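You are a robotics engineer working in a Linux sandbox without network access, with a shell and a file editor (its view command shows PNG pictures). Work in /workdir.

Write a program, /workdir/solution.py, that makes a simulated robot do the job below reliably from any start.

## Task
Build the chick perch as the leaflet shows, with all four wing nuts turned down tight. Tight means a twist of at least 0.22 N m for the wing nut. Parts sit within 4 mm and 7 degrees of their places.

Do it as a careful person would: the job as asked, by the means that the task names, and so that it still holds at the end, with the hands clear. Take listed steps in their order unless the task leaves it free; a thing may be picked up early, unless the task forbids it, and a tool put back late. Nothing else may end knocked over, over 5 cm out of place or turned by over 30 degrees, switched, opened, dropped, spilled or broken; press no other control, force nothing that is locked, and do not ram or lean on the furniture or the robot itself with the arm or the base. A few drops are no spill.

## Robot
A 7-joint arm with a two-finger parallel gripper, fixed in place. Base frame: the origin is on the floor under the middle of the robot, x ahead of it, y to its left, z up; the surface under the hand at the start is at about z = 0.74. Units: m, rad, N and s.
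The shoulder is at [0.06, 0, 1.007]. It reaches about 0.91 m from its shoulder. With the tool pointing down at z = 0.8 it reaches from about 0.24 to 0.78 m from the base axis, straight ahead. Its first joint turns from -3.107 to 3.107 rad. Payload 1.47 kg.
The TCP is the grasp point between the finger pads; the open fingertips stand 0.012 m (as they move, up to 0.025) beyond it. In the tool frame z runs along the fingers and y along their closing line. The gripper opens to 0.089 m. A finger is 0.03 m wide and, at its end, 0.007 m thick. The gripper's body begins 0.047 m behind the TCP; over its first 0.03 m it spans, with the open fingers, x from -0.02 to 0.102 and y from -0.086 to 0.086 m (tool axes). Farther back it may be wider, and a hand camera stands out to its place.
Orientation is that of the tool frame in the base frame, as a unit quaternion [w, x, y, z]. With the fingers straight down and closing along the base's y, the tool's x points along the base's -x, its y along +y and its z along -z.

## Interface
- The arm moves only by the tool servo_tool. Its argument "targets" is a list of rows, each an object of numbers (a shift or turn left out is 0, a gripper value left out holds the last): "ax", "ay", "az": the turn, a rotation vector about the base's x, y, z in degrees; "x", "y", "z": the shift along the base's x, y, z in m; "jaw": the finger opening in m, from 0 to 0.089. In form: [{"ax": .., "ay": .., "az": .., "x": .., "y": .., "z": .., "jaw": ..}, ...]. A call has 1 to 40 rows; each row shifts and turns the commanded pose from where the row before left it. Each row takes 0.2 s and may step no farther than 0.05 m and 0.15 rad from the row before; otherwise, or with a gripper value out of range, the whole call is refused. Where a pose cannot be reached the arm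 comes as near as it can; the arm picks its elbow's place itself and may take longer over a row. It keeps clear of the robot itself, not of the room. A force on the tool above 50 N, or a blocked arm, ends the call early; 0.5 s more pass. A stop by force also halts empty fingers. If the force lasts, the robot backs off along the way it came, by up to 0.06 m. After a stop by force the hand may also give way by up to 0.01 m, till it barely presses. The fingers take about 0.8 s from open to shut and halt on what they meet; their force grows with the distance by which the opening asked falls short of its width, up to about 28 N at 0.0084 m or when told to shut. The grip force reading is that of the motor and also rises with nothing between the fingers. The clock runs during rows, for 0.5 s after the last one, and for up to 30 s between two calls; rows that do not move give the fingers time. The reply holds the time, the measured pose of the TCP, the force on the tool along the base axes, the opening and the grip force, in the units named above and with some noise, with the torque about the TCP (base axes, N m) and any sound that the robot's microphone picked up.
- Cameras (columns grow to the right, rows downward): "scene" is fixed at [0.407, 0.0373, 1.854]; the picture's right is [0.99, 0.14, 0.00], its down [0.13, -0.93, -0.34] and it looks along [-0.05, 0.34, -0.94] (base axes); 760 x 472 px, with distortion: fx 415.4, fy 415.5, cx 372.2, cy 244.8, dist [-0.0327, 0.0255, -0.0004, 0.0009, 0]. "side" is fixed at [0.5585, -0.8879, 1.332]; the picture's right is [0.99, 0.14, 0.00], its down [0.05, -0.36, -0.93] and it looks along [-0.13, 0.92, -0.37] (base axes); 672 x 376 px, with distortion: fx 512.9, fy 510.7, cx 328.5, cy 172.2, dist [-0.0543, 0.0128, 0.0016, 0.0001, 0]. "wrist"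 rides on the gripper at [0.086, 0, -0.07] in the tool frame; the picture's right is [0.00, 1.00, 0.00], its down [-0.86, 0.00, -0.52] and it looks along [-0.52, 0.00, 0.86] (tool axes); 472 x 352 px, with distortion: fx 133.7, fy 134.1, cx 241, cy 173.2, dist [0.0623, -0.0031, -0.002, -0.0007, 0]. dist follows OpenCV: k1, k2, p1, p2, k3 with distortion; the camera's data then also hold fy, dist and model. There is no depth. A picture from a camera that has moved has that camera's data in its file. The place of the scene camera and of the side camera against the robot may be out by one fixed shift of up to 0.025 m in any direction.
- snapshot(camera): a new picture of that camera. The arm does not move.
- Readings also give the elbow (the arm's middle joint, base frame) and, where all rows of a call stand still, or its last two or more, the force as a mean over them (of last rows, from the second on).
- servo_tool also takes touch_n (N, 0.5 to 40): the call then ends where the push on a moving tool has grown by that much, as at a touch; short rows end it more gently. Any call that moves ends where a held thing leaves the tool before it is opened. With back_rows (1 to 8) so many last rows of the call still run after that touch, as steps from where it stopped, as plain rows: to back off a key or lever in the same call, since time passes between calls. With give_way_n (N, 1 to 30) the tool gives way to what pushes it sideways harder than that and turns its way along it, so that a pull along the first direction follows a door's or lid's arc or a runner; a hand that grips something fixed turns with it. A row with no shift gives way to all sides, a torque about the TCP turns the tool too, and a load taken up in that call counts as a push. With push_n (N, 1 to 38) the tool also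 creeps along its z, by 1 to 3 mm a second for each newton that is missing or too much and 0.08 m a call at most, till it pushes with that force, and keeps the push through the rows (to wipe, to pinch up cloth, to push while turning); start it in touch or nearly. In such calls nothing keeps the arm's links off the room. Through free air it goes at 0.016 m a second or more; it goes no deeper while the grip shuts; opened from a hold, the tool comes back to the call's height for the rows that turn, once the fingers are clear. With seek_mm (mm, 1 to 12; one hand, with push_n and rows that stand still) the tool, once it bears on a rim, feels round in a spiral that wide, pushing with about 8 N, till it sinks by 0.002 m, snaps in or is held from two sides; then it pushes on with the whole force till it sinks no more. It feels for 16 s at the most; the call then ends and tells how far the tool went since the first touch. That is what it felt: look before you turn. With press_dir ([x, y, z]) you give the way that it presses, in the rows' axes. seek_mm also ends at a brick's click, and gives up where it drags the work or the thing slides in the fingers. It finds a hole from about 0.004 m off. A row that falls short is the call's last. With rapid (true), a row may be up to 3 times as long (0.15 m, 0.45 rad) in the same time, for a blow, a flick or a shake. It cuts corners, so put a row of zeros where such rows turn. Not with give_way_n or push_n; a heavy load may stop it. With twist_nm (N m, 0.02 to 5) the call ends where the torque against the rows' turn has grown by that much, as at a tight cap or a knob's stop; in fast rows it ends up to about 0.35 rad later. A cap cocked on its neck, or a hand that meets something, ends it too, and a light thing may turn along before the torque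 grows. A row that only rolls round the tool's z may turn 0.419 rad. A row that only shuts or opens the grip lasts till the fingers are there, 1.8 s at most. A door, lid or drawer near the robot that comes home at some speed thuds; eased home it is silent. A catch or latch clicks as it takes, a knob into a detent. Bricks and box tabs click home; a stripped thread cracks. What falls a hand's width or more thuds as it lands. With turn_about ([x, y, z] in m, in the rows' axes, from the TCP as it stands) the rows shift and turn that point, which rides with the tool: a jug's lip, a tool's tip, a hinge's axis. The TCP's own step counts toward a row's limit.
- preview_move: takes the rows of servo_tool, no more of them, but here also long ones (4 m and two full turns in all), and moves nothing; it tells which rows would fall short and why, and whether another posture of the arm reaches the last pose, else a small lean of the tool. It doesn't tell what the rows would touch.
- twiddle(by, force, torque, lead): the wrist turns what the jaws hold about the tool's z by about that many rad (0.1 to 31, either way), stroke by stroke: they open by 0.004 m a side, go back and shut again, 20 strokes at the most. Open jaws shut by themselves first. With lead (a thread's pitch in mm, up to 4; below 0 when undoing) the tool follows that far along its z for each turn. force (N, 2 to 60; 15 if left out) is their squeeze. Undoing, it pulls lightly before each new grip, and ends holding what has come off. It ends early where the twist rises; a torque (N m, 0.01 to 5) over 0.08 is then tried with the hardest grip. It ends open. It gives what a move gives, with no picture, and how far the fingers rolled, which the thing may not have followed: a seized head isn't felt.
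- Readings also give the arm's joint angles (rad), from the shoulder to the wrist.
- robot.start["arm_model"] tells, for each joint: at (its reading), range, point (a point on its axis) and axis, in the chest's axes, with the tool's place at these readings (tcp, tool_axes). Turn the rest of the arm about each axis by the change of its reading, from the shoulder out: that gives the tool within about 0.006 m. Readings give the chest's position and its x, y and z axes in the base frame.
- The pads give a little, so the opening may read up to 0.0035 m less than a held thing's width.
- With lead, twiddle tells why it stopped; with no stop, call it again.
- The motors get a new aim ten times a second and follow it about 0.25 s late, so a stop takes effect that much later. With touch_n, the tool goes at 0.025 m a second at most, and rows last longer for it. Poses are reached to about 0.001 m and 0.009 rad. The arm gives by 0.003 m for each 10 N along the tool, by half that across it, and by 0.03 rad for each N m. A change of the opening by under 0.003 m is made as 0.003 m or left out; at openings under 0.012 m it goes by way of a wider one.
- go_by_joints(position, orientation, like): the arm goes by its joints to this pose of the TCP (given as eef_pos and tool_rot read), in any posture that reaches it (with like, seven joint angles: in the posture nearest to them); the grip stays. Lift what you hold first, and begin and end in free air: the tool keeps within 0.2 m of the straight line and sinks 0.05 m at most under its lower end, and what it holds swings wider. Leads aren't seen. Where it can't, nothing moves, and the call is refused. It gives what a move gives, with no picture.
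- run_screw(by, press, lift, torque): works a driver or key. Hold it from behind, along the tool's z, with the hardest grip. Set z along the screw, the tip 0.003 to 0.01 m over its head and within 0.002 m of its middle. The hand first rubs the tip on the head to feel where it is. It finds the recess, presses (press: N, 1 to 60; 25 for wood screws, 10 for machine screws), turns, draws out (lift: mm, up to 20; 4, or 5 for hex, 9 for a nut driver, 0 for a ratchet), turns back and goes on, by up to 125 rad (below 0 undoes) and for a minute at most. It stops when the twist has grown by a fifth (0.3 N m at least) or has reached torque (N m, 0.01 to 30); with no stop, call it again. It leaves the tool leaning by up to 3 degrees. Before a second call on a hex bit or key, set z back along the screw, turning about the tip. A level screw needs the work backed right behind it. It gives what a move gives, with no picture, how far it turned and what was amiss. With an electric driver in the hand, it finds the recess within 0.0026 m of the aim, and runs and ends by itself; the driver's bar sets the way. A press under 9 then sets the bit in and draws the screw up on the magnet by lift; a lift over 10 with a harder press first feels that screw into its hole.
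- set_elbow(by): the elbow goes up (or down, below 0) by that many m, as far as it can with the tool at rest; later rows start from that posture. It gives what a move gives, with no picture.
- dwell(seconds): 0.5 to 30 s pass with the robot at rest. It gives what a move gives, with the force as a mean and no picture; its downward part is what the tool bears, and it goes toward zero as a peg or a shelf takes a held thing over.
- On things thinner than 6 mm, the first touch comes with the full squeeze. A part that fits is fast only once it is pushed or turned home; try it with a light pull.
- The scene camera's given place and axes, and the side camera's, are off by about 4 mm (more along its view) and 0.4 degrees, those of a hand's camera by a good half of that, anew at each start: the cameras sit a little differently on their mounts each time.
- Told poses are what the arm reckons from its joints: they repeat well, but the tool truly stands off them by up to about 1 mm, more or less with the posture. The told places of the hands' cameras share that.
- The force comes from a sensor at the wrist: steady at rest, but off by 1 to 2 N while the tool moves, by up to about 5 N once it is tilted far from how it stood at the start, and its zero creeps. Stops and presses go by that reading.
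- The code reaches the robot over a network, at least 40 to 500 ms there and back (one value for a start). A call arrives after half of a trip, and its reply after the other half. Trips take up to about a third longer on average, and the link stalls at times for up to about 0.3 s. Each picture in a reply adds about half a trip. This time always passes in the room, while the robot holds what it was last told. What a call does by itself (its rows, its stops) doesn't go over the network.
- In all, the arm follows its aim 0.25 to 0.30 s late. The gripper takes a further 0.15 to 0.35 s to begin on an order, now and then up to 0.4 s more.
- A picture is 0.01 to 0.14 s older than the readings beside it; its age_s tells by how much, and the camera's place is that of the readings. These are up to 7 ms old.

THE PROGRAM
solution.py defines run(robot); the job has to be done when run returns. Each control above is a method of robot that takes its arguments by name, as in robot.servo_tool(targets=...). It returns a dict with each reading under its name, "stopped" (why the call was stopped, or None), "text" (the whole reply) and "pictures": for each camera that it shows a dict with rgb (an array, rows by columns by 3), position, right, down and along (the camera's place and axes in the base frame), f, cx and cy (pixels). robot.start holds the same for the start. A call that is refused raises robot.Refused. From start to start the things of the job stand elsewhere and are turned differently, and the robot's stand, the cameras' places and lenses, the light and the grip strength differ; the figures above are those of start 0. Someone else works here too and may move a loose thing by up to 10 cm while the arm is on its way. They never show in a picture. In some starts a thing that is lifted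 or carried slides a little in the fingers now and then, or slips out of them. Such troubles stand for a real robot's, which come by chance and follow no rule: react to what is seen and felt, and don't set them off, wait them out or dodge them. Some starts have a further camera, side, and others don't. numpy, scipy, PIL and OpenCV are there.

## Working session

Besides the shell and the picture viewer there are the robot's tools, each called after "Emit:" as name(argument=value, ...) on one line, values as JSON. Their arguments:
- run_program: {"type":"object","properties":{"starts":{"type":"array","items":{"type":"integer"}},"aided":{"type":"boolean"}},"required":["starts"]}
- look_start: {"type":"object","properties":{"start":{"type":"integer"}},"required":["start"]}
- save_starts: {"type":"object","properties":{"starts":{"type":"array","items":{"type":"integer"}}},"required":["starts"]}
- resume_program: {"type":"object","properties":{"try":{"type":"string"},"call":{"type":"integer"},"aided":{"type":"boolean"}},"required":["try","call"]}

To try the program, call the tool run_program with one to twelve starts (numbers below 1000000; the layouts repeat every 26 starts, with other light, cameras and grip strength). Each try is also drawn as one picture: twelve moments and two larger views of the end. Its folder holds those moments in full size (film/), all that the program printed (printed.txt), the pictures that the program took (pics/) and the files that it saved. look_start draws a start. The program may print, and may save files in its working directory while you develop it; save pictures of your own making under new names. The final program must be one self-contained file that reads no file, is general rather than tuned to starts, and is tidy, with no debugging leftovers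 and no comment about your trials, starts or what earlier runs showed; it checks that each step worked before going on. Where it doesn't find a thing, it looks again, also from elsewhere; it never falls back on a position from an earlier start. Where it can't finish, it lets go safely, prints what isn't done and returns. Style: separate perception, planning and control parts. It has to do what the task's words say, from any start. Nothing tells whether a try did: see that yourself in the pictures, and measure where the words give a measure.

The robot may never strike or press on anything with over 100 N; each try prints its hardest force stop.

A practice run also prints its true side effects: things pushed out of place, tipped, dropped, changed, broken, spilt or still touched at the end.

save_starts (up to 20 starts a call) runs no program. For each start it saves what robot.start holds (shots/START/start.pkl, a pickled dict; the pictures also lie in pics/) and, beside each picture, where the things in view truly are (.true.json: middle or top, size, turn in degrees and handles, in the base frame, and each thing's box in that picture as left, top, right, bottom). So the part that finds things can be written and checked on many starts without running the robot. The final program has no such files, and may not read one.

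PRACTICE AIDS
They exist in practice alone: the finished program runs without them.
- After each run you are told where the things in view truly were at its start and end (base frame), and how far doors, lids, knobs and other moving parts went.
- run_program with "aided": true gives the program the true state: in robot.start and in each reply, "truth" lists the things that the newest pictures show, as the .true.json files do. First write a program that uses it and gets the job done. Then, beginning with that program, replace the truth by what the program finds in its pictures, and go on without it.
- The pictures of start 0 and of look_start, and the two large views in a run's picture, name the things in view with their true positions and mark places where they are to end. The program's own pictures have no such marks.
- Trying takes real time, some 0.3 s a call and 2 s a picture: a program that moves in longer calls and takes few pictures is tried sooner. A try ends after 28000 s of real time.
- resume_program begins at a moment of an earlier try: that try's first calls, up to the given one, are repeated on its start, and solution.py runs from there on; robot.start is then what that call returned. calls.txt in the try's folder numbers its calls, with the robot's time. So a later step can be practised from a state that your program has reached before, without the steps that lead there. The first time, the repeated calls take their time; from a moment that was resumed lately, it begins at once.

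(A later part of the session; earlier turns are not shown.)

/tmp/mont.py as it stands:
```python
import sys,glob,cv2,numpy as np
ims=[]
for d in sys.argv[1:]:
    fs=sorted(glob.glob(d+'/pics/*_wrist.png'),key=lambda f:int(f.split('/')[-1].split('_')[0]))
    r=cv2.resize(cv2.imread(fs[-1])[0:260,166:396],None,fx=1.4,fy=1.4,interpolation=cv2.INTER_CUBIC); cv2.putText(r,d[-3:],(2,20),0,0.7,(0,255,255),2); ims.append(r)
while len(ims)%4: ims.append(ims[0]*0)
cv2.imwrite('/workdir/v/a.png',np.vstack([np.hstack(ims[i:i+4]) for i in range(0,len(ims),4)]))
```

Emit:
run_program(starts=[601,603,605,609])

```text
start 601: the program ran to its end; ended at 1347 s after 592 calls; force stops 0; side effects: none; picture: runs/070_start601/film.png
truly, at the start (base frame, m): pale rail middle [0.076, 0.606, 0.749], turned 39.0 degrees; stained rail middle [0.034, 0.705, 0.749], turned 45.0 degrees; stained rail middle [-0.068, 0.759, 0.749], turned 47.0 degrees; round spacer middle [0.425, 0.121, 0.762], turned -102.0 degrees; round spacer middle [0.316, 0.225, 0.762], turned -70.0 degrees; round spacer middle [0.753, 0.302, 0.762], turned 103.0 degrees; round spacer middle [0.443, 0.546, 0.762], turned -75.0 degrees; round spacer middle [0.541, 0.116, 0.762], turned 31.0 degrees; round spacer middle [0.649, 0.155, 0.762], turned -71.0 degrees; wooden peg middle [0.332, 0.634, 0.767], turned 6.0 degrees; wooden peg middle [0.562, 0.19, 0.767], turned 160.0 degrees; treat cup middle [0.576, 0.293, 0.784], turned -45.0 degrees; small mirror middle [0.629, 0.24, 0.806], turned 45.0 degrees; wing nut middle [0.481, 0.598, 0.75], turned -170.0 degrees; wing nut middle [0.585, 0.393, 0.75], turned -179.0 degrees; wing nut middle [0.678, 0.264, 0.75], turned -138.0 degrees
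truly, at the end (base frame, m): pale rail middle [0.198, 0.411, 0.779], turned 135.0 degrees; stained rail middle [0.258, 0.471, 0.832], turned -45.0 degrees; stained rail middle [0.318, 0.53, 0.877], turned 135.0 degrees; round spacer middle [0.229, 0.619, 0.8], turned -37.0 degrees; round spacer middle [0.347, 0.382, 0.8], turned -39.0 degrees; round spacer middle [0.229, 0.619, 0.845], turned 149.0 degrees; round spacer middle [0.17, 0.559, 0.8], turned -60.0 degrees; round spacer middle [0.407, 0.443, 0.8], turned 58.0 degrees; round spacer middle [0.406, 0.442, 0.845], turned -27.0 degrees; wooden peg middle [0.11, 0.498, 0.779], turned -136.0 degrees; wooden peg middle [0.287, 0.322, 0.779], turned -149.0 degrees; treat cup middle [0.258, 0.472, 0.846], turned 45.0 degrees; small mirror middle [0.318, 0.53, 0.913], turned -45.0 degrees; wing nut middle [0.17, 0.558, 0.852], turned 20.0 degrees; wing nut middle [0.347, 0.382, 0.852], turned -3.0 degrees; wing nut middle [0.23, 0.619, 0.897], turned 19.0 degrees
The chick perch is built.

start 603: the program ran to its end; ended at 1297 s after 524 calls; force stops 0; side effects: none; picture: runs/070_start603/film.png
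truly, at the start (base frame, m): pale rail middle [0.435, 0.384, 0.749], turned -6.0 degrees; stained rail middle [0.46, 0.453, 0.749], turned 0.0 degrees; stained rail middle [0.46, 0.553, 0.749], turned 10.0 degrees; round spacer middle [0.415, -0.07, 0.762], turned 95.0 degrees; round spacer middle [0.409, -0.233, 0.762], turned -117.0 degrees; round spacer middle [0.655, -0.29, 0.762], turned -17.0 degrees; round spacer middle [0.665, -0.001, 0.762], turned 154.0 degrees; round spacer middle [0.294, -0.251, 0.762], turned 98.0 degrees; round spacer middle [0.429, -0.305, 0.762], turned -125.0 degrees; wooden peg middle [0.672, -0.159, 0.767], turned 111.0 degrees; wooden peg middle [0.519, -0.108, 0.767], turned -167.0 degrees; treat cup middle [0.565, -0.2, 0.784], turned -90.0 degrees; small mirror middle [0.565, -0.275, 0.806], turned 0.0 degrees; wing nut middle [0.587, -0.352, 0.75], turned -15.0 degrees; wing nut middle [0.277, 0.101, 0.75], turned 23.0 degrees; wing nut middle [0.328, -0.062, 0.75], turned -10.0 degrees
truly, at the end (base frame, m): pale rail middle [0.381, 0.15, 0.779], turned 90.0 degrees; stained rail middle [0.551, 0.15, 0.877], turned 90.0 degrees; stained rail middle [0.466, 0.15, 0.832], turned 90.0 degrees; round spacer middle [0.467, 0.275, 0.8], turned 140.0 degrees; round spacer middle [0.466, 0.025, 0.8], turned -57.0 degrees; round spacer middle [0.551, 0.025, 0.845], turned 13.0 degrees; round spacer middle [0.55, 0.025, 0.8], turned 156.0 degrees; round spacer middle [0.55, 0.274, 0.8], turned 168.0 degrees; round spacer middle [0.552, 0.275, 0.845], turned -45.0 degrees; wooden peg middle [0.38, 0.025, 0.779], turned 125.0 degrees; wooden peg middle [0.381, 0.275, 0.779], turned -127.0 degrees; treat cup middle [0.467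, 0.15, 0.846], turned 0.0 degrees; small mirror middle [0.551, 0.149, 0.913], turned -90.0 degrees; wing nut middle [0.55, 0.024, 0.897], turned 125.0 degrees; wing nut middle [0.465, 0.025, 0.852], turned 131.0 degrees; wing nut middle [0.466, 0.275, 0.852], turned 151.0 degrees
The chick perch is built.

start 605: the program ran to its end; ended at 1421 s after 604 calls; force stops 0; side effects: none; picture: runs/070_start605/film.png
truly, at the start (base frame, m): pale rail middle [0.419, 0.439, 0.749], turned -1.0 degrees; stained rail middle [0.446, 0.51, 0.749], turned -3.0 degrees; stained rail middle [0.491, 0.583, 0.749], turned -179.0 degrees; round spacer middle [0.417, -0.012, 0.762], turned -172.0 degrees; round spacer middle [0.335, -0.163, 0.762], turned 15.0 degrees; round spacer middle [0.36, -0.093, 0.762], turned 147.0 degrees; round spacer middle [0.521, -0.01, 0.762], turned -30.0 degrees; round spacer middle [0.692, 0.146, 0.762], turned -14.0 degrees; round spacer middle [0.302, 0.089, 0.762], turned -107.0 degrees; wooden peg middle [0.788, -0.128, 0.767], turned -32.0 degrees; wooden peg middle [0.371, -0.301, 0.767], turned -175.0 degrees; treat cup middle [0.565, -0.15, 0.784], turned -90.0 degrees; small mirror middle [0.565, -0.225, 0.806], turned 0.0 degrees; wing nut middle [0.498, -0.176, 0.75], turned -77.0 degrees; wing nut middle [0.634, -0.145, 0.75], turned 14.0 degrees; wing nut middle [0.648, 0.087, 0.75], turned 163.0 degrees
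truly, at the end (base frame, m): pale rail middle [0.38, 0.201, 0.779], turned 90.0 degrees; stained rail middle [0.465, 0.201, 0.832], turned 90.0 degrees; stained rail middle [0.55, 0.202, 0.877], turned 90.0 degrees; round spacer middle [0.464, 0.326, 0.8], turned -85.0 degrees; round spacer middle [0.551, 0.075, 0.8], turned 60.0 degrees; round spacer middle [0.549, 0.325, 0.8], turned -165.0 degrees; round spacer middle [0.549, 0.076, 0.845], turned 30.0 degrees; round spacer middle [0.549, 0.327, 0.845], turned 121.0 degrees; round spacer middle [0.465, 0.077, 0.8], turned -93.0 degrees; wooden peg middle [0.38, 0.326, 0.779], turned 27.0 degrees; wooden peg middle [0.38, 0.076, 0.779], turned -119.0 degrees; treat cup middle [0.464, 0.201, 0.846], turned 0.0 degrees; small mirror middle [0.55, 0.201, 0.913], turned -90.0 degrees; wing nut middle [0.55, 0.326, 0.897], turned 152.0 degrees; wing nut middle [0.55, 0.076, 0.897], turned 133.0 degrees; wing nut middle [0.465, 0.076, 0.852], turned -51.0 degrees
While trying to turn the rear left wing nut down tight, the wing nut slipped out of the fingers.
The chick perch is built.

start 609: the program ran to its end; ended at 1427 s after 639 calls; force stops 0; side effects: none; picture: runs/070_start609/film.png
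truly, at the start (base frame, m): pale rail middle [0.114, 0.635, 0.749], turned -133.0 degrees; stained rail middle [0.057, 0.721, 0.749], turned 45.0 degrees; stained rail middle [0.006, 0.764, 0.749], turned 48.0 degrees; round spacer middle [0.226, 0.333, 0.762], turned -77.0 degrees; round spacer middle [0.723, 0.189, 0.762], turned 73.0 degrees; round spacer middle [0.45, 0.131, 0.762], turned 24.0 degrees; round spacer middle [0.476, 0.315, 0.762], turned -164.0 degrees; round spacer middle [0.651, 0.45, 0.762], turned 50.0 degrees; round spacer middle [0.348, 0.26, 0.762], turned 58.0 degrees; wooden peg middle [0.48, 0.395, 0.767], turned 5.0 degrees; wooden peg middle [0.705, 0.39, 0.767], turned -21.0 degrees; treat cup middle [0.612, 0.329, 0.784], turned -45.0 degrees; small mirror middle [0.665, 0.276, 0.806], turned 45.0 degrees; wing nut middle [0.617, 0.395, 0.75], turned 144.0 degrees; wing nut middle [0.377, 0.184, 0.75], turned -64.0 degrees; wing nut middle [0.711, 0.264, 0.75], turned -151.0 degrees
truly, at the end (base frame, m): pale rail middle [0.233, 0.445, 0.779], turned -45.0 degrees; stained rail middle [0.293, 0.506, 0.832], turned -45.0 degrees; stained rail middle [0.353, 0.566, 0.877], turned -45.0 degrees; round spacer middle [0.382, 0.417, 0.8], turned -61.0 degrees; round spacer middle [0.442, 0.476, 0.8], turned 91.0 degrees; round spacer middle [0.266, 0.653, 0.8], turned 88.0 degrees; round spacer middle [0.206, 0.594, 0.8], turned -120.0 degrees; round spacer middle [0.266, 0.655, 0.845], turned 90.0 degrees; round spacer middle [0.442, 0.476, 0.845], turned 72.0 degrees; wooden peg middle [0.321, 0.356, 0.779], turned 29.0 degrees; wooden peg middle [0.145, 0.534, 0.779], turned 26.0 degrees; treat cup middle [0.293, 0.506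, 0.846], turned 45.0 degrees; small mirror middle [0.353, 0.566, 0.913], turned -45.0 degrees; wing nut middle [0.442, 0.476, 0.897], turned -7.0 degrees; wing nut middle [0.381, 0.416, 0.852], turned -7.0 degrees; wing nut middle [0.266, 0.654, 0.897], turned 15.0 degrees
While trying to lay the pale rail in the notches, the pale rail slipped out of the fingers.
While trying to lay the pale rail in the notches, the pale rail is no longer where it was.
While trying to turn the front left wing nut down tight, the wing nut has shifted in the fingers.
The chick perch is built.
```

```bash
cd /workdir/runs; sed -i 's/fx=1.4,fy=1.4/fx=1.25,fy=1.25/' /tmp/mont.py; python3 /tmp/mont.py 069_start* 070_start*; cmp /workdir/solution.py 069_start616/solution.py && cmp /workdir/solution.py 070_start601/solution.py && echo same file; grep -n -i "trial\|start [0-9]\|earlier run\|debug\|truth\|open(\|TODO" /workdir/solution.py; grep -n "^import\|^from\|print(" /workdir/solution.py
```

```text
same file
6:from collections import namedtuple
7:from contextlib import suppress
8:from functools import lru_cache, partial
9:from heapq import heappop, heappush
10:from itertools import cycle, product, tee
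12:import cv2
13:import numpy as np
14:from scipy import ndimage
15:from scipy.spatial.transform import Rotation
2379:                print(f"While trying to {name}, {setback}.")
2389:            print("Stopped. Not done: " + "; ".join(undone for undone, _ in steps[index:]) + ".")
2392:        print("The chick perch is built.")
```

View /workdir/v/a.png

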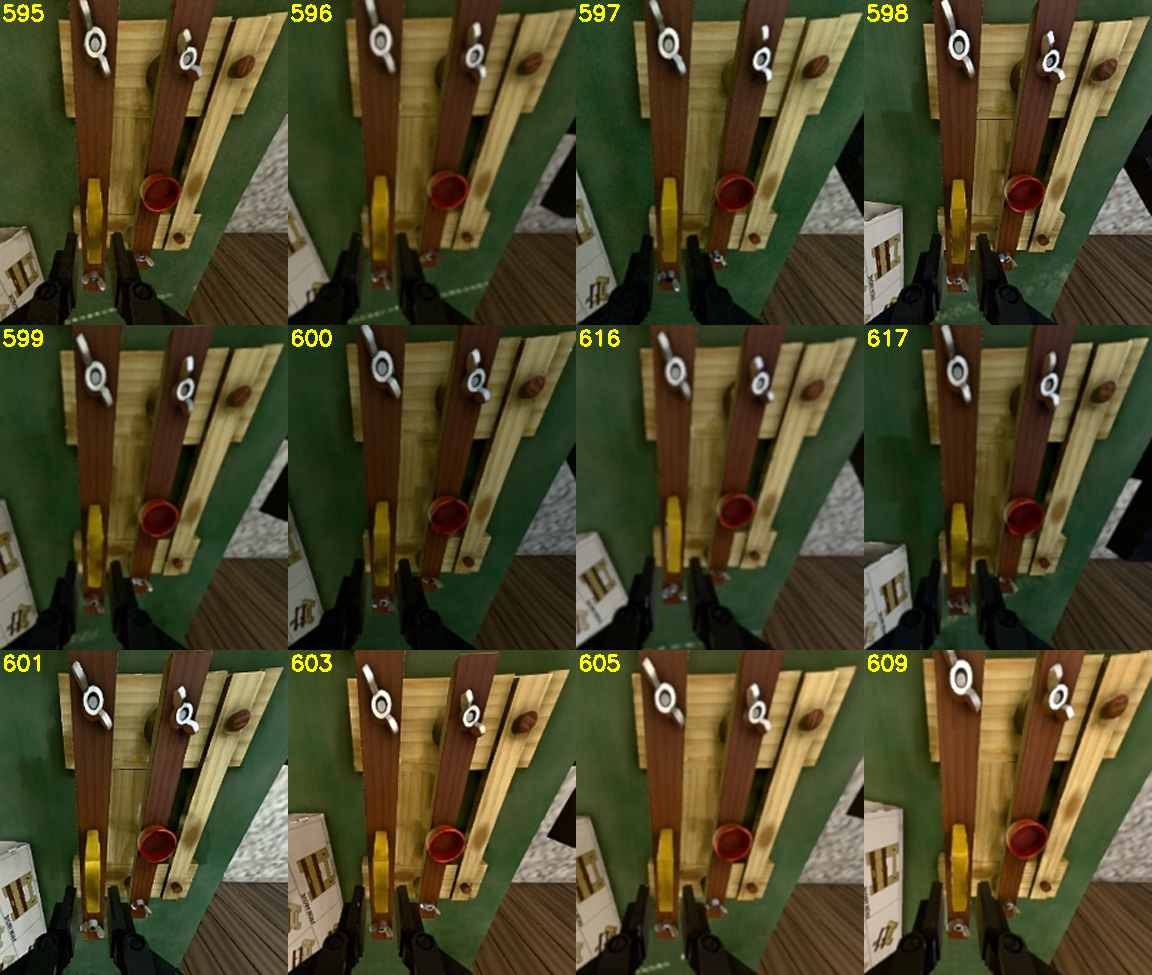

